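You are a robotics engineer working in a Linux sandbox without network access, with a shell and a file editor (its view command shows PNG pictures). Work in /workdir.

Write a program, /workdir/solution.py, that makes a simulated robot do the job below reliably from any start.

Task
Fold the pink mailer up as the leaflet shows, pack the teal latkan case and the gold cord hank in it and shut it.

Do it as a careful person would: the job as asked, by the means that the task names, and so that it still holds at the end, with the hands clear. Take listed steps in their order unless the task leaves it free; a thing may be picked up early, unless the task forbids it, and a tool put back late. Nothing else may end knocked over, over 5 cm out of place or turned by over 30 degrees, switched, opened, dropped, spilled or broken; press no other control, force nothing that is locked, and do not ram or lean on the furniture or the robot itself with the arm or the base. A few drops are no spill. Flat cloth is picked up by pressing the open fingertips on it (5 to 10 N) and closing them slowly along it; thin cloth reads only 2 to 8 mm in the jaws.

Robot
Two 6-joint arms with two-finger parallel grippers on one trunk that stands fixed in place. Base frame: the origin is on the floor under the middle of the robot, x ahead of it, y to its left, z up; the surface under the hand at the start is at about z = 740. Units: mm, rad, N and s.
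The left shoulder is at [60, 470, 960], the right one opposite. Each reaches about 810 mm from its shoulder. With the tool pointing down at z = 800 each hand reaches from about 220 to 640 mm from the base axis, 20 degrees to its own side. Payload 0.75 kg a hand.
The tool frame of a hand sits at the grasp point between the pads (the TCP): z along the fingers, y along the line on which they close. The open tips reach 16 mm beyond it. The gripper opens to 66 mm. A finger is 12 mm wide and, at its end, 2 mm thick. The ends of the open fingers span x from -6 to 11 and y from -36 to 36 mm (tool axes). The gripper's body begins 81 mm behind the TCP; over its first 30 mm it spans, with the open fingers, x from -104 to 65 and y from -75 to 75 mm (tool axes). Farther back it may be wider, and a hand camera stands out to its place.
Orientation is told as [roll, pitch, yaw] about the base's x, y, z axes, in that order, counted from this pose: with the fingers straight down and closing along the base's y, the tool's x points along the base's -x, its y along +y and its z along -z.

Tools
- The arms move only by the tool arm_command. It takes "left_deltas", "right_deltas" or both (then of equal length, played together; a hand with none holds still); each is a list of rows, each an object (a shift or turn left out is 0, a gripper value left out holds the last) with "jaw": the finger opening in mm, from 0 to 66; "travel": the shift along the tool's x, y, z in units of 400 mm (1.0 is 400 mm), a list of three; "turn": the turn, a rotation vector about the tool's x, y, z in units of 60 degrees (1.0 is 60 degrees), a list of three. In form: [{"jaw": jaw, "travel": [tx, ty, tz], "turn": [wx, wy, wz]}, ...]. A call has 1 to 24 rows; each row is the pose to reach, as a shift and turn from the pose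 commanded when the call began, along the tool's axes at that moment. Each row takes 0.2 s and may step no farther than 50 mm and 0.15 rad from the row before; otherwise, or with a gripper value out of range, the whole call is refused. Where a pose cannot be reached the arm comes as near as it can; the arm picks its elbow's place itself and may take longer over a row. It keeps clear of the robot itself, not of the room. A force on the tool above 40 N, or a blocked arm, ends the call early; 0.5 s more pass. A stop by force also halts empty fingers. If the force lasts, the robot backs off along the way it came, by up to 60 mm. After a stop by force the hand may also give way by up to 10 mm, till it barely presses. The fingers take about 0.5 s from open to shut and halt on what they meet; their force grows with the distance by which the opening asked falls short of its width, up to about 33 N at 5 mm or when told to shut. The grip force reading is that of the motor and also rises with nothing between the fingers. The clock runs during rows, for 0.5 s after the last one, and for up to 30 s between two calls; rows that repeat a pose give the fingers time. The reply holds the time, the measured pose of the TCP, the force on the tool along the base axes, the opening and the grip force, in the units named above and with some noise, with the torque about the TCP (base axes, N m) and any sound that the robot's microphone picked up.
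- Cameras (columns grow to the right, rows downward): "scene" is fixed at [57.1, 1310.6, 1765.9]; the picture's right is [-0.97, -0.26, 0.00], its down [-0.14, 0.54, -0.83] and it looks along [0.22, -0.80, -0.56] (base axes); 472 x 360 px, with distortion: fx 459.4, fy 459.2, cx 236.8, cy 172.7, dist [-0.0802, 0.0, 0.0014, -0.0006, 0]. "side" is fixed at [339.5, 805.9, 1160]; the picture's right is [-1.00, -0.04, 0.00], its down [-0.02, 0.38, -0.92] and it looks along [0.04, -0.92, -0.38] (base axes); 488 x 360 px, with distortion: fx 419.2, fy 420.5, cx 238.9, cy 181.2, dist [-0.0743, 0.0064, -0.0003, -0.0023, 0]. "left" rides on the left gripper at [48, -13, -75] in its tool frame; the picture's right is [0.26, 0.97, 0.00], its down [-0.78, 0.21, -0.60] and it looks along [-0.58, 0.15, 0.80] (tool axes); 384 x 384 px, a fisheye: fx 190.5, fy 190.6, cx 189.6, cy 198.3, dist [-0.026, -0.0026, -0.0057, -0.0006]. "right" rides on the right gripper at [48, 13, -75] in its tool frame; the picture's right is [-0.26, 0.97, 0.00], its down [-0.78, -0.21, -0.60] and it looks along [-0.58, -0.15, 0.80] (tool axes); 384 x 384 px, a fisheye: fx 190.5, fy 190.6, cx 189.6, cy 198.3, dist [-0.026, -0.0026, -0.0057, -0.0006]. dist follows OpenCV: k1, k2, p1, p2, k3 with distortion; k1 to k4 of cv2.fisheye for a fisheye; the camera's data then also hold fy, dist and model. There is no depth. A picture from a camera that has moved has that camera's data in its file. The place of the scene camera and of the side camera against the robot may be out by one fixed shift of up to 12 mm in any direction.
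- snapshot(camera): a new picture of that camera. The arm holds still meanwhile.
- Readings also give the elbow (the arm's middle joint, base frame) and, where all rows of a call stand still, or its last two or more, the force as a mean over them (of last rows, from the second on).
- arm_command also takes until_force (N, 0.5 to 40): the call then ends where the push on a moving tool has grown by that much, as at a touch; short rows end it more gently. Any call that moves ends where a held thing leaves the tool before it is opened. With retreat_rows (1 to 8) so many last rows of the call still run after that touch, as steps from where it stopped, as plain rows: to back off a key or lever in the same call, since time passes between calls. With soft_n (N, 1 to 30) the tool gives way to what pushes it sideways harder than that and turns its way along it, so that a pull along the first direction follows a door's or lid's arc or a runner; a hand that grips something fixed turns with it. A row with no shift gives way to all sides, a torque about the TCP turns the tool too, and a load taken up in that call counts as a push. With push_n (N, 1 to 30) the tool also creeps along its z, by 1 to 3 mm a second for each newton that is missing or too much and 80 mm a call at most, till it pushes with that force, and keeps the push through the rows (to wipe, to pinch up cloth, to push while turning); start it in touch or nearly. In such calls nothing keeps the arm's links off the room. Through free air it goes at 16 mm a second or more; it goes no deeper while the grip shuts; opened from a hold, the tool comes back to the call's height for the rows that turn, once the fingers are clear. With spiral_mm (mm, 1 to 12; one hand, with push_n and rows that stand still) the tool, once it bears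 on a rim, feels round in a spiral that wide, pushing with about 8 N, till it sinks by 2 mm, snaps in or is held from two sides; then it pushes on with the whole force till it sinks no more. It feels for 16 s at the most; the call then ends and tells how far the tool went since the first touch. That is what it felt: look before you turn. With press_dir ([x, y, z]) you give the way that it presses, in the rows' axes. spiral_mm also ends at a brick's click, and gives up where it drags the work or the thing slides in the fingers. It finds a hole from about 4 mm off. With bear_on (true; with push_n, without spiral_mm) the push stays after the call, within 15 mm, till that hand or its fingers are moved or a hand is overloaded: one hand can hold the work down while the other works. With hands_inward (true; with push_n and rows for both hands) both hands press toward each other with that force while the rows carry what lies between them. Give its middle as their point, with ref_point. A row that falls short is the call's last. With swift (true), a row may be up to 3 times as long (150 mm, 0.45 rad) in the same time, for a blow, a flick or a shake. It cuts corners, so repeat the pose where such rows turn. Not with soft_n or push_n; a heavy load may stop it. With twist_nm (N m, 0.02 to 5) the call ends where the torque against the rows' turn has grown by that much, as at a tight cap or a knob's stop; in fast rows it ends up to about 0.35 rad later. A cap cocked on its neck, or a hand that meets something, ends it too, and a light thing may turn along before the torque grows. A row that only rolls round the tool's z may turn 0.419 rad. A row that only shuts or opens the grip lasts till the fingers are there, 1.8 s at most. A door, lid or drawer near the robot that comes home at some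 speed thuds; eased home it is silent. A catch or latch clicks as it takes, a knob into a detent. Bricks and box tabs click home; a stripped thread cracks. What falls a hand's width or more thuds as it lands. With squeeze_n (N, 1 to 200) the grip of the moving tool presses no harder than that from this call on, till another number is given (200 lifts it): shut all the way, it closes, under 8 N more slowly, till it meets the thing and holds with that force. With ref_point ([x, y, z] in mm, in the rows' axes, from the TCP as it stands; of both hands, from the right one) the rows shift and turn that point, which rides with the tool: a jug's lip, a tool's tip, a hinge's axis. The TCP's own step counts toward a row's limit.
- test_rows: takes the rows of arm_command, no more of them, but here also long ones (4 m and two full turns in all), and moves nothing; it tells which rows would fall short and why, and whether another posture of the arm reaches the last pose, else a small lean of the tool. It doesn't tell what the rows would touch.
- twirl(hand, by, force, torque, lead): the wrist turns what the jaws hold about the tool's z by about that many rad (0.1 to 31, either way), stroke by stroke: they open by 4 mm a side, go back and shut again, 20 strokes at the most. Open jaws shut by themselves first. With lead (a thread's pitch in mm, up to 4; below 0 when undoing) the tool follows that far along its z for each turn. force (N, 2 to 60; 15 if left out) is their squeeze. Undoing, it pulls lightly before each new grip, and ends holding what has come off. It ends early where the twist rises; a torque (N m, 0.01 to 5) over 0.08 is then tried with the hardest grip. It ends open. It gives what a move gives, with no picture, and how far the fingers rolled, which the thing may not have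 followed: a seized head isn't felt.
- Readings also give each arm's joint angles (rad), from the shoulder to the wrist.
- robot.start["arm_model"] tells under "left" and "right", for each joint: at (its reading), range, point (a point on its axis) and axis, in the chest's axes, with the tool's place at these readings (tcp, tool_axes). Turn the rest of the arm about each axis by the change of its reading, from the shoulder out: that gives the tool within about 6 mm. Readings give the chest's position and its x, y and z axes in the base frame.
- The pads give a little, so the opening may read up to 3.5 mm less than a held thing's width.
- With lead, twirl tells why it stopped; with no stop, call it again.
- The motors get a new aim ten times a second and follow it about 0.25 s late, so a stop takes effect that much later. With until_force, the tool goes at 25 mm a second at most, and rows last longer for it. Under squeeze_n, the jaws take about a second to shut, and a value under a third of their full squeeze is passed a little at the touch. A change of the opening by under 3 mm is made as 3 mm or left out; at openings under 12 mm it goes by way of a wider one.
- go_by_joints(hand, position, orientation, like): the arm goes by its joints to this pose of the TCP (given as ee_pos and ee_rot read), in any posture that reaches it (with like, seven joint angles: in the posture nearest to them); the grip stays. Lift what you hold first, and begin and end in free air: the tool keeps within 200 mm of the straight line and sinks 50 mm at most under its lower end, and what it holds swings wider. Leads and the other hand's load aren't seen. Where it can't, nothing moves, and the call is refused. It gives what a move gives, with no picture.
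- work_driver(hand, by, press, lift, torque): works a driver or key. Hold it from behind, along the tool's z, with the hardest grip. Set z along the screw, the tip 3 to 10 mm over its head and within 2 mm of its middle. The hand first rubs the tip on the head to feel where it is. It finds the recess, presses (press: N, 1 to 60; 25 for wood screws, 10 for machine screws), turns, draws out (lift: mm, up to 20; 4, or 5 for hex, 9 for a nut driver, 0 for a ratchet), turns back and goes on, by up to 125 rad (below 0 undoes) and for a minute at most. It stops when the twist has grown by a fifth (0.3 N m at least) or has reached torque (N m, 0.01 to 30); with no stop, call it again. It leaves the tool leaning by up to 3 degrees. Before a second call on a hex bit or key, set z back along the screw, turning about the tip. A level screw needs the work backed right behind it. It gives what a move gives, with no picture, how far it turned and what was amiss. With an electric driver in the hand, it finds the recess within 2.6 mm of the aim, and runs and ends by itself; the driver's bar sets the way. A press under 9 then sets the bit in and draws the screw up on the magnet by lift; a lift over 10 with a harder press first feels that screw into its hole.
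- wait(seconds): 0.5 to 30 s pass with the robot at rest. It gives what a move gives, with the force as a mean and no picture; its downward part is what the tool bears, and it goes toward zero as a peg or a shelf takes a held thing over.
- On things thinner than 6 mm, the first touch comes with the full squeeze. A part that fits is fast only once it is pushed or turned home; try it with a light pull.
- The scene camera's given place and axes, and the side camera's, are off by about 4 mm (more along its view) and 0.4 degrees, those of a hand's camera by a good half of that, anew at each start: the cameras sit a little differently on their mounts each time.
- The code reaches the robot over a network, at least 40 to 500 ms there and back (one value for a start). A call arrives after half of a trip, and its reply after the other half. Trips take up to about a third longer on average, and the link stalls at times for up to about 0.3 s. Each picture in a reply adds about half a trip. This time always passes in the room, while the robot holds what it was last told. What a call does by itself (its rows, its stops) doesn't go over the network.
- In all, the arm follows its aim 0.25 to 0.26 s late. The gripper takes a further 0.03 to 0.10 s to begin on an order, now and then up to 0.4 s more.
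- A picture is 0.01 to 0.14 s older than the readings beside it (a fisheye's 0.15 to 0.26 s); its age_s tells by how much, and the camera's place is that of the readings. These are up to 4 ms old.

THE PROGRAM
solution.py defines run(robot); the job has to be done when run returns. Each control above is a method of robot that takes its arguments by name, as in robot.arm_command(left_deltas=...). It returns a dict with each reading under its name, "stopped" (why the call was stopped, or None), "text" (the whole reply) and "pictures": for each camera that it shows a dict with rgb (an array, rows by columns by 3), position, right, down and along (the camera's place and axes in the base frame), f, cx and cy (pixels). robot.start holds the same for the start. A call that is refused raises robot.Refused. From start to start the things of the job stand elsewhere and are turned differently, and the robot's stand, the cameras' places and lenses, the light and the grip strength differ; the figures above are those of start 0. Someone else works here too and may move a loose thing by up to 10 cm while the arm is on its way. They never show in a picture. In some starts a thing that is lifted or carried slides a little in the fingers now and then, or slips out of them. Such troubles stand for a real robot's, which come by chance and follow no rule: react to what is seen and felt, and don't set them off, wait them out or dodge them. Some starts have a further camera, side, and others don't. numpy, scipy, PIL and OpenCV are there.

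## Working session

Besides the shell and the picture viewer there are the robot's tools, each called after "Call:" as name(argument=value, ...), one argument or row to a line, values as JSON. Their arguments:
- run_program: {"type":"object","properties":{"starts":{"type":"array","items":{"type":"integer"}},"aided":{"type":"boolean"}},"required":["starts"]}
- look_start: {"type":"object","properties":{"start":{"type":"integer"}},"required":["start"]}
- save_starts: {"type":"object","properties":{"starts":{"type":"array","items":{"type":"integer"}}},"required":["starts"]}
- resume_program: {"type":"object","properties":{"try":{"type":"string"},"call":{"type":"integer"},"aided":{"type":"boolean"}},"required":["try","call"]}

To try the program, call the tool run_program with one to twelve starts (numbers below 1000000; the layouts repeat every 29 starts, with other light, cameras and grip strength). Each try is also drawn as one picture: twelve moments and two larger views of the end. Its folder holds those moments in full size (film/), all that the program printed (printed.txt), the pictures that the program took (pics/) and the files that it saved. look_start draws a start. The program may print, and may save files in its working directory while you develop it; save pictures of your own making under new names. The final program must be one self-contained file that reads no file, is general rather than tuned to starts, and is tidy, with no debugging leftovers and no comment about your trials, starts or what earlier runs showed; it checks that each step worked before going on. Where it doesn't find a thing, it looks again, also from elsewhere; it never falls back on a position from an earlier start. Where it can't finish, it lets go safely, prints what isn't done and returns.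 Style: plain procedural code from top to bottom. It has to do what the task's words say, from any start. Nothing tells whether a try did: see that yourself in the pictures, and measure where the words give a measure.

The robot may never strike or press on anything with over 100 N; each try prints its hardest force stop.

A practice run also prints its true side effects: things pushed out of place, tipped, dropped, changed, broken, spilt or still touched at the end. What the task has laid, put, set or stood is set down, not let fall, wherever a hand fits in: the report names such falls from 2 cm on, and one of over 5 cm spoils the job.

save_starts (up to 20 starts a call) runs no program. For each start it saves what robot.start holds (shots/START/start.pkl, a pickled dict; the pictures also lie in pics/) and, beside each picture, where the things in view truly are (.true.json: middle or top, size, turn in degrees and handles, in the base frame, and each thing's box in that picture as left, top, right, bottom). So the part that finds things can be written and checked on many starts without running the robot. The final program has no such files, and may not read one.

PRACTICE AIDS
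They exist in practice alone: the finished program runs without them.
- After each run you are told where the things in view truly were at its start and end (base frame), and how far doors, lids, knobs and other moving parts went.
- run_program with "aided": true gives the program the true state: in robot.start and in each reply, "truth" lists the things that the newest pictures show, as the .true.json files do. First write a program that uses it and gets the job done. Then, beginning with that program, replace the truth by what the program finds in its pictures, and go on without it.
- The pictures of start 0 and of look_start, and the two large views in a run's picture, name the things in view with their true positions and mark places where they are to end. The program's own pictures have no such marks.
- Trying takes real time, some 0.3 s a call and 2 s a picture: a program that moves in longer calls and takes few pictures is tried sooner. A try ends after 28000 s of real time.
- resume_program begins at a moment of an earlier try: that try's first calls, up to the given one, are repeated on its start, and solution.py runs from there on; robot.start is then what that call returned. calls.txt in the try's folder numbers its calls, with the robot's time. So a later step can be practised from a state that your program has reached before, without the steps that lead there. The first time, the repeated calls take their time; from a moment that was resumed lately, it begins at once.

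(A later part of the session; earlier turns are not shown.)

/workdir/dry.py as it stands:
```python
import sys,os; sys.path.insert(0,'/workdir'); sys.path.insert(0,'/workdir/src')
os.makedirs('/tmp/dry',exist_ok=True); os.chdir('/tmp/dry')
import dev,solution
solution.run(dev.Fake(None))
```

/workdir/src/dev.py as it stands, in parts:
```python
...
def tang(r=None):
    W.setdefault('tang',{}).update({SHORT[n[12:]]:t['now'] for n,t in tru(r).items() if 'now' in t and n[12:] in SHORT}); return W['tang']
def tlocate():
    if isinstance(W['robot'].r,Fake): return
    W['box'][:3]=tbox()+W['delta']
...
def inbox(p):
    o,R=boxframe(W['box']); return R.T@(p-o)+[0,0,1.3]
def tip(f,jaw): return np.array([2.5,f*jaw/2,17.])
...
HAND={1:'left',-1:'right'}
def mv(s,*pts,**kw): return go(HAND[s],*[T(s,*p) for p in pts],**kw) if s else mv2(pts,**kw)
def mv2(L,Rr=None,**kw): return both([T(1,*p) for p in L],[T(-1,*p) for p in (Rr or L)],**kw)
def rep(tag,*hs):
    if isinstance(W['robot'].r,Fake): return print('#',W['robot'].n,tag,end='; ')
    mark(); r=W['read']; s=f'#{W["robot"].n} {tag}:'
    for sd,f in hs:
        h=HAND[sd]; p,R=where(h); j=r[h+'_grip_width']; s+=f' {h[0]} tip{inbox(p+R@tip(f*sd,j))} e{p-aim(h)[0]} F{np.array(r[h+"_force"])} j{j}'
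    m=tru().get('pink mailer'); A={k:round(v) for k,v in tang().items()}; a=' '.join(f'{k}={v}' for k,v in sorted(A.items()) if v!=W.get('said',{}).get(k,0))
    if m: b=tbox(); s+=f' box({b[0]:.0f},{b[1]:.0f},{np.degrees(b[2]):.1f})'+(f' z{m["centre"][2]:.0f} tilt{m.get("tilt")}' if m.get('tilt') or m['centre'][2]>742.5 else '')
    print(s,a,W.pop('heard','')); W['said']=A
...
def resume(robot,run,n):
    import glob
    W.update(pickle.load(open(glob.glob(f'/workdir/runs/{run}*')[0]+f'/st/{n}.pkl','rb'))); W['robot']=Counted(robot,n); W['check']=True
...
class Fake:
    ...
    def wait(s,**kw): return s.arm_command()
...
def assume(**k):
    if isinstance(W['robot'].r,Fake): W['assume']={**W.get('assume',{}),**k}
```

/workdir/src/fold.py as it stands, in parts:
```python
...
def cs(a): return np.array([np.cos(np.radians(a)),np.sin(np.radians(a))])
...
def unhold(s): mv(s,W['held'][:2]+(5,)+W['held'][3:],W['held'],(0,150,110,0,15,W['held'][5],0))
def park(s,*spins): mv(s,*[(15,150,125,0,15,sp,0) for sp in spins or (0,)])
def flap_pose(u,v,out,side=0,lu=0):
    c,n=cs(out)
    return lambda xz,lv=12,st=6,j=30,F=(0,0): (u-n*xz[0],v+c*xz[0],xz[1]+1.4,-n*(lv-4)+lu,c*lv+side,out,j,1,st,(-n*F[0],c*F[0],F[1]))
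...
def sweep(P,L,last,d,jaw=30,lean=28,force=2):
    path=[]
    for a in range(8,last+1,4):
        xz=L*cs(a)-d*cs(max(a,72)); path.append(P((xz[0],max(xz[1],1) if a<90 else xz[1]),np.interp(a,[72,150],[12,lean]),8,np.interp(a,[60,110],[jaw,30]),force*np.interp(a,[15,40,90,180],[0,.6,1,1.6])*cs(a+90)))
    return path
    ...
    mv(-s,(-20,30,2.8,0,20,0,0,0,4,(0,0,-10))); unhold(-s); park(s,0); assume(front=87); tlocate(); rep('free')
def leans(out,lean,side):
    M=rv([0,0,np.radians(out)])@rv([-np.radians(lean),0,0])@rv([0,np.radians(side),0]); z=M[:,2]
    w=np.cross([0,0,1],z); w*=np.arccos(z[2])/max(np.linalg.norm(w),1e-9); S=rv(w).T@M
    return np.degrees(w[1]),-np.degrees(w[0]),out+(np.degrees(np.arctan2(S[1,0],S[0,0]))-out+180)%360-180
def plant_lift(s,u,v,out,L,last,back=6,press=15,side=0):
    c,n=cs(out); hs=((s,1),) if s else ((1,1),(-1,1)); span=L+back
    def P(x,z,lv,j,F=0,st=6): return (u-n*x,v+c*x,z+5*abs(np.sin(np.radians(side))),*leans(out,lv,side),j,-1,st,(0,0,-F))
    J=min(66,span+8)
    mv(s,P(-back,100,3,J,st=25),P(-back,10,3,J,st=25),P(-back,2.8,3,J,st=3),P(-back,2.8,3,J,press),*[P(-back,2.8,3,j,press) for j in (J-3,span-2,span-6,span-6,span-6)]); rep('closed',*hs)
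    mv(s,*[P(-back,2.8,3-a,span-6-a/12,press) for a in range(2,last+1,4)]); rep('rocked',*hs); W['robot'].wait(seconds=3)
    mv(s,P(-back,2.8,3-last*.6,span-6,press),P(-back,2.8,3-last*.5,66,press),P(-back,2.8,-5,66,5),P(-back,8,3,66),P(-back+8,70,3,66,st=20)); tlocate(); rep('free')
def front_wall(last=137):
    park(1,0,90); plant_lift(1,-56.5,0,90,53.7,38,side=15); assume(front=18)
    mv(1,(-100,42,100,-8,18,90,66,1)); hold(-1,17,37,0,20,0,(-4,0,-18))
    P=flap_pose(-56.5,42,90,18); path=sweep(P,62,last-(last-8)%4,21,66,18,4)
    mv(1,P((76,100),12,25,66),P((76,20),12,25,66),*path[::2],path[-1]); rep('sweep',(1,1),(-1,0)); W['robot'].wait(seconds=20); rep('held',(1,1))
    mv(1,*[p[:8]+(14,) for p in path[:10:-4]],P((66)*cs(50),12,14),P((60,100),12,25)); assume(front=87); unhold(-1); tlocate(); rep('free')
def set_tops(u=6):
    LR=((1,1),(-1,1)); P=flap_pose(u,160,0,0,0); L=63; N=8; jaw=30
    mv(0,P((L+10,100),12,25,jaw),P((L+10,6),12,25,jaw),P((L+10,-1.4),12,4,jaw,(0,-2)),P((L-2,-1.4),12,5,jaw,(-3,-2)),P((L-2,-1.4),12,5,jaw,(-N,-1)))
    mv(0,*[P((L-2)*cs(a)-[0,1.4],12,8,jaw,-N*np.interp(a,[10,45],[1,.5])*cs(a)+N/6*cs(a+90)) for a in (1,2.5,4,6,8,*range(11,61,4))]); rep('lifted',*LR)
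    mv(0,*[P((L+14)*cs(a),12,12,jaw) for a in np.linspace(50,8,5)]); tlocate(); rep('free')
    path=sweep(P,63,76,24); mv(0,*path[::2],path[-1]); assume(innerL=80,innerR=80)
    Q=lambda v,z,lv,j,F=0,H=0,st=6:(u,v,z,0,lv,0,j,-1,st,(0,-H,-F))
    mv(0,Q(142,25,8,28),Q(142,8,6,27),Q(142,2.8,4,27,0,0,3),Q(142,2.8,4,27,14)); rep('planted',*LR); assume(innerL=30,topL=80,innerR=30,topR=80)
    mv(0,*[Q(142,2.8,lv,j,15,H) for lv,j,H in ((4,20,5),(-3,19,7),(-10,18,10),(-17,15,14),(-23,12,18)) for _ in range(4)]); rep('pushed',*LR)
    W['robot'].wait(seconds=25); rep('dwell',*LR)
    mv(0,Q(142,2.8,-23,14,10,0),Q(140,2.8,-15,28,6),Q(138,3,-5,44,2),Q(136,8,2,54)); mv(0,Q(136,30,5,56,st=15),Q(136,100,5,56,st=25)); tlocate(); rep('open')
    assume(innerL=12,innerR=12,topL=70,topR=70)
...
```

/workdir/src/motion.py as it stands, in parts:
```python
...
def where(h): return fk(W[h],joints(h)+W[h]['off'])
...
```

Call:
resume_program(
  try="019_start18",
  call=56,
  aided=true,
)

```text
start 18: the program ran to its end; ended at 201 s after 12 calls; force stops 0; side effects: none; picture: runs/058_start18/film.png
truly, at the start (base frame, mm): pink mailer middle [314.0, 49.0, 741.0], turned -91.0 degrees; teal latkan case middle [396.0, 345.0, 749.0], turned 25.0 degrees; pink mailer inside top [318.0, 49.0, 743.0], turned -91.0 degrees; gold cord hank middle [410.0, -287.0, 748.0], turned -156.0 degrees; pink mailer left back ear middle [404.0, 162.0, 741.0], turned to 0.0 degrees (shut 90.0, open 0.0); pink mailer left outer wall middle [317.0, 174.0, 741.0], turned to -0.0 degrees (shut 90.0, open 0.0); pink mailer left wall top middle [318.0, 209.0, 741.0], turned to 0.0 degrees (shut 90.0, open 0.0); pink mailer left inner wall middle [319.0, 243.0, 741.0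], turned to 0.0 degrees (shut 90.0, open 0.0); pink mailer left lid wing middle [492.0, 150.0, 741.0], turned to 0.0 degrees (shut 90.0, open 0.0); pink mailer back wall middle [402.0, 47.0, 741.0], turned to -0.0 degrees (shut 90.0, open 0.0); pink mailer left front ear middle [231.0, 166.0, 741.0], turned to -0.0 degrees (shut 90.0, open 0.0); pink mailer lid middle [489.0, 45.0, 741.0], turned to -0.0 degrees (shut 90.0, open 0.0); pink mailer right outer wall middle [311.0, -76.0, 741.0], turned to -0.0 degrees (shut 90.0, open 0.0); pink mailer right wall top middle [310.0, -111.0, 741.0], turned to 0.0 degrees (shut 90.0, open 0.0); pink mailer right front ear middle [225.0, -64.0, 741.0], turned to -0.0 degrees (shut 90.0, open 0.0); pink mailer right inner wall middle [309.0, -145.0, 741.0], turned to 0.0 degrees (shut 90.0, open 0.0)
truly, at the end (base frame, mm): pink mailer middle [379.0, 1.0, 742.0], turned -92.0 degrees; teal latkan case middle [396.0, 345.0, 749.0], turned 25.0 degrees; pink mailer inside top [383.0, 1.0, 743.0], turned -92.0 degrees; gold cord hank middle [410.0, -287.0, 748.0], turned -156.0 degrees; pink mailer right wall top middle [375.0, -159.0, 742.0], turned to 0.1 degrees (shut 90.0, open 0.0); pink mailer front wall middle [292.0, 4.0, 742.0], turned to 0.0 degrees (shut 90.0, open 0.0); pink mailer right inner wall middle [374.0, -193.0, 742.0], turned to 0.0 degrees (shut 90.0, open 0.0); pink mailer right outer wall middle [376.0, -124.0, 742.0], turned to 0.1 degrees (shut 90.0, open 0.0); pink mailer right back ear middle [447.0, -94.0, 778.0], turned to 83.0 degrees (shut 90.0, open 0.0); pink mailer left front ear middle [296.0, 118.0, 742.0], turned to 0.1 degrees (shut 90.0, open 0.0); pink mailer right front ear middle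 [290.0, -111.0, 742.0], turned to 0.1 degrees (shut 90.0, open 0.0); pink mailer left outer wall middle [383.0, 126.0, 742.0], turned to 0.0 degrees (shut 90.0, open 0.0); pink mailer right lid wing middle [535.0, -108.0, 801.0], turned to 0.0 degrees (shut 90.0, open 0.0); pink mailer left wall top middle [384.0, 161.0, 742.0], turned to 0.1 degrees (shut 90.0, open 0.0); pink mailer left back ear middle [452.0, 88.0, 778.0], turned to 91.6 degrees (shut 90.0, open 0.0); pink mailer back wall middle [463.0, -1.0, 758.0], turned to 30.4 degrees (shut 90.0, open 0.0)
truly, parts that move: pink mailer left back ear turns from 90 (shut) to 0 (open) degrees: 0 at the start, 0 to 91.6 on the way, 91.6 at the end; pink mailer left outer wall turns from 90 (shut) to 0 (open) degrees: -0 at the start, -0 to -0 on the way, 0 at the end; pink mailer left wall top turns from 90 (shut) to 0 (open) degrees: 0 at the start, 0 to 0.1 on the way, 0.1 at the end; pink mailer left inner wall turns from 90 (shut) to 0 (open) degrees: 0 at the start, 0 to 0 on the way, 0 at the end; pink mailer left lid wing turns from 90 (shut) to 0 (open) degrees: 0 at the start, 0 to 0 on the way, 0 at the end; pink mailer back wall turns from 90 (shut) to 0 (open) degrees: -0 at the start, -0 to 30.5 on the way, 30.4 at the end; pink mailer left front ear turns from 90 (shut) to 0 (open) degrees: -0 at the start, -0 to 0.1 on the way, 0.1 at the end; pink mailer lid turns from 90 (shut) to 0 (open) degrees: -0 at the start, -0.2 to -0 on the way, -0.2 at the end
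#58 closed: l tip[-110.4   -0.4    1. ] e[-5.9 -0.8 -0.5] F[-9.2  9.6 22.5] j54.0 box(376,0,-0.9) back=30 
#59 rocked: l tip[-95.8  -2.6  32.6] e[-4.5 -2.9 -0.1] F[-4.5  0.8 17.3] j48.9 box(376,-0,-1.3)  
#61 free: box(380,0,-1.5)  
#63 hold: r tip[ 18.1 -40.1   2.2] e[ 1.1 -3.  -0.5] F[ 4.2 -2.5 31.1] j0.0 box(380,0,-1.5)  
#65 sweep: l tip[-22.3  45.5  26.3] e[ 4.8  3.4 -3.5] F[-3.2  3.6  1.9] j30.3 r tip[ 17.2 -40.1   2. ] e[ 0.2 -3.  -0.8] F[ 6.5 -1.3 25.7] j0.0 box(380,0,-1.5)  
#66 held: l tip[-20.4  43.8  26.1] e[ 6.7  1.8 -3.7] F[-1.1 -0.3  0.4] j30.3 box(380,0,-1.5)  
#68 free: box(380,1,-1.5)
```

```bash
cd /workdir && python3 - <<'E'
p='/workdir/src/fold.py'; s=open(p).read()
i=s.index('def plant_lift'); j=s.index('def front_wall')
s=s[:i]+'''def tipat(s,f):
    h=HAND[s]; p,R=where(h); return inbox(p+R@tip(f*s,W['read'][h+'_grip_width']))
def plant_lift(s,u,v,out,L,last,back=7,press=15,side=0):
    c,n=cs(out); hs=((s,1),(s,-1)); span=L+back; up=5*abs(np.sin(np.radians(side)))
    def P(x,z,lv,j,F=0,st=6,f=-1): return (u-n*x,v+c*x,z+up,*leans(out,lv,side),j,f,st,(0,0,-F))
    J=min(66,span+8)
    mv(s,P(J-back,100,6,J,st=25,f=1),P(J-back,8,6,J,st=25,f=1),P(J-back,0,6,J,st=3,f=1),P(J-back,0,6,J,press,f=1)); zo=tipat(s,1)[2]; rep('outer',*hs)
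    mv(s,P(-back,6,0,J),P(-back,2.8,0,J,st=3),P(-back,2.8,0,J,press)); zi=tipat(s,-1)[2]; rep('inner',*hs)
    want=zi-zo-.6 if not isinstance(W['robot'].r,Fake) else 2.2; lv=np.degrees(want/J)
    mv(s,P(-back,2.8,lv,J,press)); rep('level',*hs); lv+=np.degrees((want-tipat(s,-1)[2]+tipat(s,1)[2])/J)
    mv(s,*[P(-back,2.8,lv,j,press) for j in (J-3,span-1,span-4,span-4,span-4)]); rep('closed',*hs)
    mv(s,*[P(-back,2.8,lv-a,span-7-a/12,press) for a in (.5,1,2,*range(4,last+1,4))]); rep('rocked',*hs); W['robot'].wait(seconds=3)
    mv(s,P(-back,2.8,3-last*.6,span-7,press),P(-back,2.8,3-last*.5,66,press),P(-back,2.8,-5,66,5),P(-back,8,3,66),P(-back+8,70,3,66,st=20)); tlocate(); rep('free')
'''+s[j:]
s=s.replace("""side=15); assume(front=18)
""","""side=15); assume(front=18)
    if tang()['front']<8 and not isinstance(W['robot'].r,Fake): return
""")
open(p,'w').write(s)
E
python3 dry.py 2>&1| grep -E "Error"
```

```text
(no output)
```

Call:
resume_program(
  try="019_start18",
  call=56,
  aided=true,
)

```text
start 18: the program ran to its end; ended at 165 s after 8 calls; force stops 0; side effects: none; picture: runs/059_start18/film.png
truly, at the start (base frame, mm): pink mailer middle [314.0, 49.0, 741.0], turned -91.0 degrees; teal latkan case middle [396.0, 345.0, 749.0], turned 25.0 degrees; pink mailer inside top [318.0, 49.0, 743.0], turned -91.0 degrees; gold cord hank middle [410.0, -287.0, 748.0], turned -156.0 degrees; pink mailer left back ear middle [404.0, 162.0, 741.0], turned to 0.0 degrees (shut 90.0, open 0.0); pink mailer left outer wall middle [317.0, 174.0, 741.0], turned to -0.0 degrees (shut 90.0, open 0.0); pink mailer left wall top middle [318.0, 209.0, 741.0], turned to 0.0 degrees (shut 90.0, open 0.0); pink mailer left inner wall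 middle [319.0, 243.0, 741.0], turned to 0.0 degrees (shut 90.0, open 0.0); pink mailer left lid wing middle [492.0, 150.0, 741.0], turned to 0.0 degrees (shut 90.0, open 0.0); pink mailer back wall middle [402.0, 47.0, 741.0], turned to -0.0 degrees (shut 90.0, open 0.0); pink mailer left front ear middle [231.0, 166.0, 741.0], turned to -0.0 degrees (shut 90.0, open 0.0); pink mailer lid middle [489.0, 45.0, 741.0], turned to -0.0 degrees (shut 90.0, open 0.0); pink mailer right outer wall middle [311.0, -76.0, 741.0], turned to -0.0 degrees (shut 90.0, open 0.0); pink mailer right wall top middle [310.0, -111.0, 741.0], turned to 0.0 degrees (shut 90.0, open 0.0); pink mailer right front ear middle [225.0, -64.0, 741.0], turned to -0.0 degrees (shut 90.0, open 0.0); pink mailer right inner wall middle [309.0, -145.0, 741.0], turned to 0.0 degrees (shut 90.0, open 0.0)
truly, at the end (base frame, mm): pink mailer middle [377.0, 4.0, 742.0], turned -91.0 degrees; teal latkan case middle [396.0, 345.0, 749.0], turned 25.0 degrees; pink mailer inside top [381.0, 4.0, 743.0], turned -91.0 degrees; gold cord hank middle [410.0, -287.0, 748.0], turned -156.0 degrees; pink mailer front wall middle [289.0, 6.0, 742.0], turned to 0.1 degrees (shut 90.0, open 0.0); pink mailer right back ear middle [444.0, -91.0, 778.0], turned to 82.9 degrees (shut 90.0, open 0.0); pink mailer right outer wall middle [374.0, -121.0, 742.0], turned to 0.0 degrees (shut 90.0, open 0.0); pink mailer right wall top middle [373.0, -156.0, 742.0], turned to 0.1 degrees (shut 90.0, open 0.0); pink mailer left front ear middle [293.0, 121.0, 742.0], turned to 0.1 degrees (shut 90.0, open 0.0); pink mailer right front ear middle [287.0, -109.0, 742.0], turned to 0.0 degrees (shut 90.0, open 0.0); pink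 mailer right inner wall middle [372.0, -190.0, 742.0], turned to 0.0 degrees (shut 90.0, open 0.0); pink mailer right lid wing middle [533.0, -106.0, 801.0], turned to 0.0 degrees (shut 90.0, open 0.0); pink mailer left outer wall middle [380.0, 129.0, 742.0], turned to 0.0 degrees (shut 90.0, open 0.0); pink mailer back wall middle [461.0, 2.0, 758.0], turned to 30.4 degrees (shut 90.0, open 0.0); pink mailer left back ear middle [449.0, 91.0, 778.0], turned to 91.6 degrees (shut 90.0, open 0.0); pink mailer left wall top middle [381.0, 164.0, 742.0], turned to 0.1 degrees (shut 90.0, open 0.0)
truly, parts that move: pink mailer left back ear turns from 90 (shut) to 0 (open) degrees: 0 at the start, 0 to 91.6 on the way, 91.6 at the end; pink mailer left outer wall turns from 90 (shut) to 0 (open) degrees: -0 at the start, -0 to -0 on the way, 0 at the end; pink mailer left wall top turns from 90 (shut) to 0 (open) degrees: 0 at the start, 0 to 0.1 on the way, 0.1 at the end; pink mailer left inner wall turns from 90 (shut) to 0 (open) degrees: 0 at the start, 0 to 0 on the way, 0 at the end; pink mailer left lid wing turns from 90 (shut) to 0 (open) degrees: 0 at the start, 0 to 0 on the way, 0 at the end; pink mailer back wall turns from 90 (shut) to 0 (open) degrees: -0 at the start, -0 to 30.5 on the way, 30.4 at the end; pink mailer left front ear turns from 90 (shut) to 0 (open) degrees: -0 at the start, -0 to 0.1 on the way, 0.1 at the end; pink mailer lid turns from 90 (shut) to 0 (open) degrees: -0 at the start, -0 to -0 on the way, -0 at the end
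#58 outer: l tip[-118.     0.9    1.1] e[-2.6  1.3 -0.5] F[-0.2  1.  23.7] j65.4 l tip[-52.9   1.7   7.2] e[-2.6  1.3 -0.5] F[-0.2  1.  23.7] j65.4 box(376,2,-1.3) back=30 
#59 inner: l tip[-114.6    0.1    2.3] e[ 0.9 -0.8 -1.3] F[ 0.8 -6.8 18.9] j66.0 l tip[-48.6  -1.7   3.3] e[ 0.9 -0.8 -1.3] F[ 0.8 -6.8 18.9] j66.0 box(376,2,-1.3)  
#60 level: l tip[-114.5    0.1    0.5] e[ 0.9 -0.4 -1.5] F[ 3.8 -6.  13. ] j66.0 l tip[-48.6  -0.9   3. ] e[ 0.9 -0.4 -1.5] F[ 3.8 -6.  13. ] j66.0 box(376,2,-1.3)  
#61 closed: l tip[-109.4   -1.1    4. ] e[-1.9 -1.3  0.5] F[-5.5  7.3 20.5] j59.1 l tip[-50.3  -1.3   4.4] e[-1.9 -1.3  0.5] F[-5.5  7.3 20.5] j59.1 box(376,3,-1.4)  
#62 rocked: l tip[-91.8  -2.5  33. ] e[-1.5 -2.8 -0.1] F[-2.9 -0.4 17.2] j49.2 l tip[-51.8  -3.2   4.5] e[-1.5 -2.8 -0.1] F[-2.9 -0.4 17.2] j49.2 box(375,3,-1.2)  
#64 free: box(376,4,-1.5)
```

```bash
cd /workdir
python3 - <<'E'
p='/workdir/src/fold.py'; s=open(p).read()
i=s.index('def leans'); j=s.index('def set_tops')
s=s[:i]+'''def front_wall(last=136):
    P=flap_pose(-56.5,42,90,18); park(1,0,90)
    mv2([P((74,100),12,25,66),P((74,6),12,25,66)],[(96,40,100,-10,15,0,0),(96,40,32,-10,15,0,0),(96,40,17,-10,15,0,0,0,4)]); rep('seesaw',(1,1),(-1,0))
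    mv(1,P((68,1),12,6,66),P((56,1),12,4,66)); rep('under',(1,1))
    mv(-1,(96,40,32,-10,15,0,0,0,4),(60,40,50,-5,18,0,0),(17,37,18,0,20,0,0),(17,37,2.8,0,20,0,0,0,3),(17,37,2.8,0,20,0,0,0,4,(-2,0,-18))); W['held']=(17,37,100,0,20,0,0); rep('held',(1,1),(-1,0)); assume(front=18)
    if tang()['front']<6 and not isinstance(W['robot'].r,Fake): return
    path=sweep(P,62,last,21,66,18,4)[2:]
    mv(1,*path[::2],path[-1]); rep('sweep',(1,1),(-1,0)); W['robot'].wait(seconds=20); rep('held',(1,1))
    mv(1,*[p[:8]+(14,) for p in path[:8:-4]],P((66)*cs(50),12,14),P((60,100),12,25)); assume(front=87); unhold(-1); tlocate(); rep('free')
'''+s[j:]
open(p,'w').write(s)
E
python3 dry.py 2>&1| grep -E "near|Error"
```

```text
   near at #58 of 12 rows: {'l platform': (3, 10)}
   near at #59 of 5 rows: {'l platform': (5, 0)}
   near at #67 of 3 rows: {'r fing-front': (-10, 2)}
   near at #72 of 3 rows: {'r eye-front': (4, 0)}
   near at #77 of 3 rows: {'l q4': (0.28, 2), 'l fing-front': (-10, 2)}
   near at #82 of 3 rows: {'l eye-front': (4, 0)}
   near at #92 of 10 rows: {'l fing-fearL': (0, 4), 'r fing-fearR': (0, 4)}
```

Call:
resume_program(
  try="019_start18",
  call=56,
  aided=true,
)

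```text
start 18: the program ran to its end; ended at 154 s after 4 calls; force stops 0; side effects: order box is still touched; order box front is still touched; picture: runs/060_start18/film.png
truly, at the start (base frame, mm): pink mailer middle [314.0, 49.0, 741.0], turned -91.0 degrees; teal latkan case middle [396.0, 345.0, 749.0], turned 25.0 degrees; pink mailer inside top [318.0, 49.0, 743.0], turned -91.0 degrees; gold cord hank middle [410.0, -287.0, 748.0], turned -156.0 degrees; pink mailer left back ear middle [404.0, 162.0, 741.0], turned to 0.0 degrees (shut 90.0, open 0.0); pink mailer left outer wall middle [317.0, 174.0, 741.0], turned to -0.0 degrees (shut 90.0, open 0.0); pink mailer left wall top middle [318.0, 209.0, 741.0], turned to 0.0 degrees (shut 90.0, open 0.0); pink mailer left inner wall middle [319.0, 243.0, 741.0], turned to 0.0 degrees (shut 90.0, open 0.0); pink mailer left lid wing middle [492.0, 150.0, 741.0], turned to 0.0 degrees (shut 90.0, open 0.0); pink mailer back wall middle [402.0, 47.0, 741.0], turned to -0.0 degrees (shut 90.0, open 0.0); pink mailer left front ear middle [231.0, 166.0, 741.0], turned to -0.0 degrees (shut 90.0, open 0.0); pink mailer lid middle [489.0, 45.0, 741.0], turned to -0.0 degrees (shut 90.0, open 0.0); pink mailer right outer wall middle [311.0, -76.0, 741.0], turned to -0.0 degrees (shut 90.0, open 0.0); pink mailer right wall top middle [310.0, -111.0, 741.0], turned to 0.0 degrees (shut 90.0, open 0.0); pink mailer right front ear middle [225.0, -64.0, 741.0], turned to -0.0 degrees (shut 90.0, open 0.0); pink mailer right inner wall middle [309.0, -145.0, 741.0], turned to 0.0 degrees (shut 90.0, open 0.0)
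truly, at the end (base frame, mm): pink mailer middle [383.0, 2.0, 741.0], turned -92.0 degrees; teal latkan case middle [396.0, 345.0, 749.0], turned 25.0 degrees; pink mailer inside top [387.0, 2.0, 743.0], turned -92.0 degrees; gold cord hank middle [410.0, -287.0, 748.0], turned -156.0 degrees; pink mailer front wall middle [295.0, 6.0, 744.0], turned to 4.1 degrees (shut 90.0, open 0.0); pink mailer left front ear middle [301.0, 121.0, 744.0], turned to 0.1 degrees (shut 90.0, open 0.0); pink mailer right outer wall middle [378.0, -123.0, 742.0], turned to 0.1 degrees (shut 90.0, open 0.0); pink mailer right back ear middle [453.0, -94.0, 777.0], turned to 82.9 degrees (shut 90.0, open 0.0); pink mailer back wall middle [468.0, -1.0, 754.0], turned to 24.1 degrees (shut 90.0, open 0.0); pink mailer right wall top middle [376.0, -157.0, 742.0], turned to 0.1 degrees (shut 90.0, open 0.0); pink mailer right front ear middle [291.0, -109.0, 744.0], turned to 0.0 degrees (shut 90.0, open 0.0); pink mailer left outer wall middle [388.0, 127.0, 742.0], turned to 0.0 degrees (shut 90.0, open 0.0); pink mailer left wall top middle [389.0, 162.0, 742.0], turned to 0.1 degrees (shut 90.0, open 0.0); pink mailer right inner wall middle [375.0, -192.0, 742.0], turned to 0.0 degrees (shut 90.0, open 0.0); pink mailer left back ear middle [460.0, 88.0, 777.0], turned to 91.6 degrees (shut 90.0, open 0.0); pink mailer lid middle [547.0, -4.0, 789.0], turned to -0.3 degrees (shut 90.0, open 0.0)
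truly, parts that move: pink mailer left back ear turns from 90 (shut) to 0 (open) degrees: 0 at the start, 0 to 91.6 on the way, 91.6 at the end; pink mailer left outer wall turns from 90 (shut) to 0 (open) degrees: -0 at the start, -0 to -0 on the way, 0 at the end; pink mailer left wall top turns from 90 (shut) to 0 (open) degrees: 0 at the start, 0 to 0.1 on the way, 0.1 at the end; pink mailer left inner wall turns from 90 (shut) to 0 (open) degrees: 0 at the start, 0 to 0 on the way, 0 at the end; pink mailer left lid wing turns from 90 (shut) to 0 (open) degrees: 0 at the start, 0 to 0 on the way, 0 at the end; pink mailer back wall turns from 90 (shut) to 0 (open) degrees: -0 at the start, -0 to 30.5 on the way, 24.1 at the end; pink mailer left front ear turns from 90 (shut) to 0 (open) degrees: -0 at the start, -0 to 0.1 on the way, 0.1 at the end; pink mailer lid turns from 90 (shut) to 0 (open) degrees: -0 at the start, -0.3 to -0 on the way, -0.3 at the end

   near at #58 of 12 rows: {'l platform': (3, 10)}
#58 seesaw: l tip[-132.1   42.3    8.4] e[-1.5  0.2  0.8] F[-0.1 -0.2  2.1] j66.0 r tip[ 97.6 -42.4  14.5] e[ 1.6 -2.4 -2.5] F[1.5 1.2 1.5] j0.0 box(377,2,-1.3) z747 tilt5 back=20 

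   near at #59 of 5 rows: {'l platform': (5, 0)}
#59 under: l tip[-114.2   41.5    2.1] e[-1.5 -0.6 -0.4] F[-3.2  3.1  2.6] j66.0 box(381,2,-1.8) z745 tilt3 back=18 
#60 held: l tip[-112.1   41.5    1.4] e[ 0.5 -0.5 -1.2] F[-3.4  3.1  0.7] j66.0 r tip[ 14.2 -36.6   3.1] e[-2.8  0.4  0.3] F[ 3.1  1.3 23.4] j0.0 box(383,2,-2.5) back=24 front=4
```

```bash
cd /workdir
cat > solution.py <<'E'
import sys; sys.path.insert(0,'/workdir/src')
from fold import *
def run(robot):
    resume(robot,'057',58); s=1; L=62; jaw=66; N=12
    P=flap_pose(-56.5,32,90,0)
    mv(s,P((L+10,100),12,25,jaw),P((L+10,6),12,25,jaw),P((L+6,-1.4),12,4,jaw,(0,-5))); rep('down',(s,1))
    mv(s,P((L-1,-1.4),12,3,jaw,(-5,-5))); rep('touch',(s,1))
    mv(s,P((L-1,-1.4),12,3,jaw,(-N-3,-5))); rep('push',(s,1),(-s,0))
    mv(s,P((L-1,-1.4),12,3,jaw,(-N,0))); rep('unload',(s,1))
    for z in (0,2,4,7,11,16,22):
        a=np.degrees(np.arcsin((z+1.4)/L)); mv(s,P(((L-1)*cs(a)[0],z),12,1.5,jaw,-N*cs(a)+2*cs(a+90))); rep(f'z{z}',(s,1))
E
```

```text
(no output)
```

Call:
resume_program(
  try="057_start18",
  call=58,
  aided=true,
)

```text
start 18: the program ran to its end; ended at 166 s after 11 calls; force stops 0; side effects: order box is still touched; order box front is still touched; picture: runs/061_start18/film.png
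truly, at the start (base frame, mm): pink mailer middle [314.0, 49.0, 741.0], turned -91.0 degrees; teal latkan case middle [396.0, 345.0, 749.0], turned 25.0 degrees; pink mailer inside top [318.0, 49.0, 743.0], turned -91.0 degrees; gold cord hank middle [410.0, -287.0, 748.0], turned -156.0 degrees; pink mailer left back ear middle [404.0, 162.0, 741.0], turned to 0.0 degrees (shut 90.0, open 0.0); pink mailer left outer wall middle [317.0, 174.0, 741.0], turned to -0.0 degrees (shut 90.0, open 0.0); pink mailer left wall top middle [318.0, 209.0, 741.0], turned to 0.0 degrees (shut 90.0, open 0.0); pink mailer left inner wall middle [319.0, 243.0, 741.0], turned to 0.0 degrees (shut 90.0, open 0.0); pink mailer left lid wing middle [492.0, 150.0, 741.0], turned to 0.0 degrees (shut 90.0, open 0.0); pink mailer back wall middle [402.0, 47.0, 741.0], turned to -0.0 degrees (shut 90.0, open 0.0); pink mailer left front ear middle [231.0, 166.0, 741.0], turned to -0.0 degrees (shut 90.0, open 0.0); pink mailer lid middle [489.0, 45.0, 741.0], turned to -0.0 degrees (shut 90.0, open 0.0); pink mailer right outer wall middle [311.0, -76.0, 741.0], turned to -0.0 degrees (shut 90.0, open 0.0); pink mailer right wall top middle [310.0, -111.0, 741.0], turned to 0.0 degrees (shut 90.0, open 0.0); pink mailer right front ear middle [225.0, -64.0, 741.0], turned to -0.0 degrees (shut 90.0, open 0.0); pink mailer right inner wall middle [309.0, -145.0, 741.0], turned to 0.0 degrees (shut 90.0, open 0.0)
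truly, at the end (base frame, mm): pink mailer middle [381.0, 2.0, 741.0], turned -93.0 degrees; teal latkan case middle [396.0, 345.0, 749.0], turned 25.0 degrees; pink mailer inside top [385.0, 2.0, 743.0], turned -93.0 degrees; gold cord hank middle [410.0, -287.0, 748.0], turned -156.0 degrees; pink mailer front wall middle [294.0, 6.0, 749.0], turned to 13.0 degrees (shut 90.0, open 0.0); pink mailer back wall middle [465.0, -3.0, 758.0], turned to 30.6 degrees (shut 90.0, open 0.0); pink mailer right back ear middle [446.0, -95.0, 778.0], turned to 82.9 degrees (shut 90.0, open 0.0); pink mailer left front ear middle [301.0, 121.0, 748.0], turned to 0.1 degrees (shut 90.0, open 0.0); pink mailer right outer wall middle [375.0, -123.0, 742.0], turned to 0.1 degrees (shut 90.0, open 0.0); pink mailer right front ear middle [290.0, -109.0, 748.0], turned to 0.0 degrees (shut 90.0, open 0.0); pink mailer right wall top middle [373.0, -158.0, 742.0], turned to 0.1 degrees (shut 90.0, open 0.0); pink mailer left outer wall middle [388.0, 127.0, 742.0], turned to 0.1 degrees (shut 90.0, open 0.0); pink mailer left back ear middle [455.0, 87.0, 778.0], turned to 91.6 degrees (shut 90.0, open 0.0); pink mailer lid middle [539.0, -6.0, 801.0], turned to -0.2 degrees (shut 90.0, open 0.0); pink mailer left wall top middle [390.0, 161.0, 742.0], turned to 0.1 degrees (shut 90.0, open 0.0); pink mailer right inner wall middle [371.0, -192.0, 742.0], turned to 0.0 degrees (shut 90.0, open 0.0)
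truly, parts that move: pink mailer left back ear turns from 90 (shut) to 0 (open) degrees: 0 at the start, 0 to 91.6 on the way, 91.6 at the end; pink mailer left outer wall turns from 90 (shut) to 0 (open) degrees: -0 at the start, -0 to 0.1 on the way, 0.1 at the end; pink mailer left wall top turns from 90 (shut) to 0 (open) degrees: 0 at the start, 0 to 0.1 on the way, 0.1 at the end; pink mailer left inner wall turns from 90 (shut) to 0 (open) degrees: 0 at the start, 0 to 0 on the way, 0 at the end; pink mailer left lid wing turns from 90 (shut) to 0 (open) degrees: 0 at the start, 0 to 0 on the way, 0 at the end; pink mailer back wall turns from 90 (shut) to 0 (open) degrees: -0 at the start, -0 to 30.6 on the way, 30.6 at the end; pink mailer left front ear turns from 90 (shut) to 0 (open) degrees: -0 at the start, -0 to 0.1 on the way, 0.1 at the end; pink mailer lid turns from 90 (shut) to 0 (open) degrees: -0 at the start, -0.2 to -0 on the way, -0.2 at the end
#59 down: l tip[-128.5   34.7    0.1] e[-3.8  1.4 -0.1] F[-10.8  16.   18.8] j66.0 box(377,3,-1.2) back=30 
#60 touch: l tip[-122.5   33.2    0. ] e[-4.8  0.2 -0.1] F[-12.2   8.7  14.7] j66.0 box(377,3,-1.2)  
#61 push: l tip[-113.9   34.4    0.7] e[3.5 1.7 0.8] F[-13.5   3.9   0.6] j66.0 r tip[ 15.4 -26.    2.1] e[-1.7  0.1 -0.6] F[ 5.5 -0.5 30.5] j0.0 box(380,2,-2.7) back=31 
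#62 unload: l tip[-112.2   35.3   -0. ] e[5.3 2.6 0.1] F[-10.2   8.5  -1. ] j66.0 box(381,2,-3.1)  
#63 z0: l tip[-113.    34.4    1.4] e[4.5 1.8 0.1] F[-11.1   6.3  -2.8] j66.0 box(382,2,-2.8) front=1 
#64 z2: l tip[-112.8   34.4    2.3] e[ 4.6  1.8 -1. ] F[-9.   2.8 -2.6] j66.0 box(382,2,-2.8) front=2 
#65 z4: l tip[-112.8   34.4    2.3] e[ 4.5  1.8 -3. ] F[-6.9 -0.1 -2.9] j66.0 box(382,2,-2.8)  
#66 z7: l tip[-112.1   34.2    3.3] e[ 4.9  1.8 -5.1] F[-7.4 -1.3 -4.1] j66.0 box(382,2,-2.8)  
#67 z11: l tip[-111.9   34.4    6.6] e[ 4.5  2.1 -5.8] F[-8.  -1.2 -4.2] j66.0 box(382,2,-2.8) front=5 

   near at #68 of 4 rows: {'hands rail': (11, 3)}
#68 z16: l tip[-112.5   34.9    9.2] e[ 2.7  2.7 -8.4] F[-8.1 -1.5 -4.3] j66.0 box(382,2,-2.8) front=9 

   near at #69 of 5 rows: {'hands rail': (9, 4)}
#69 z22: l tip[-111.9   34.1   14.4] e[ 1.3  2.1 -9.1] F[-8.3 -2.2 -5.4] j66.0 box(381,2,-3.1) front=13
```

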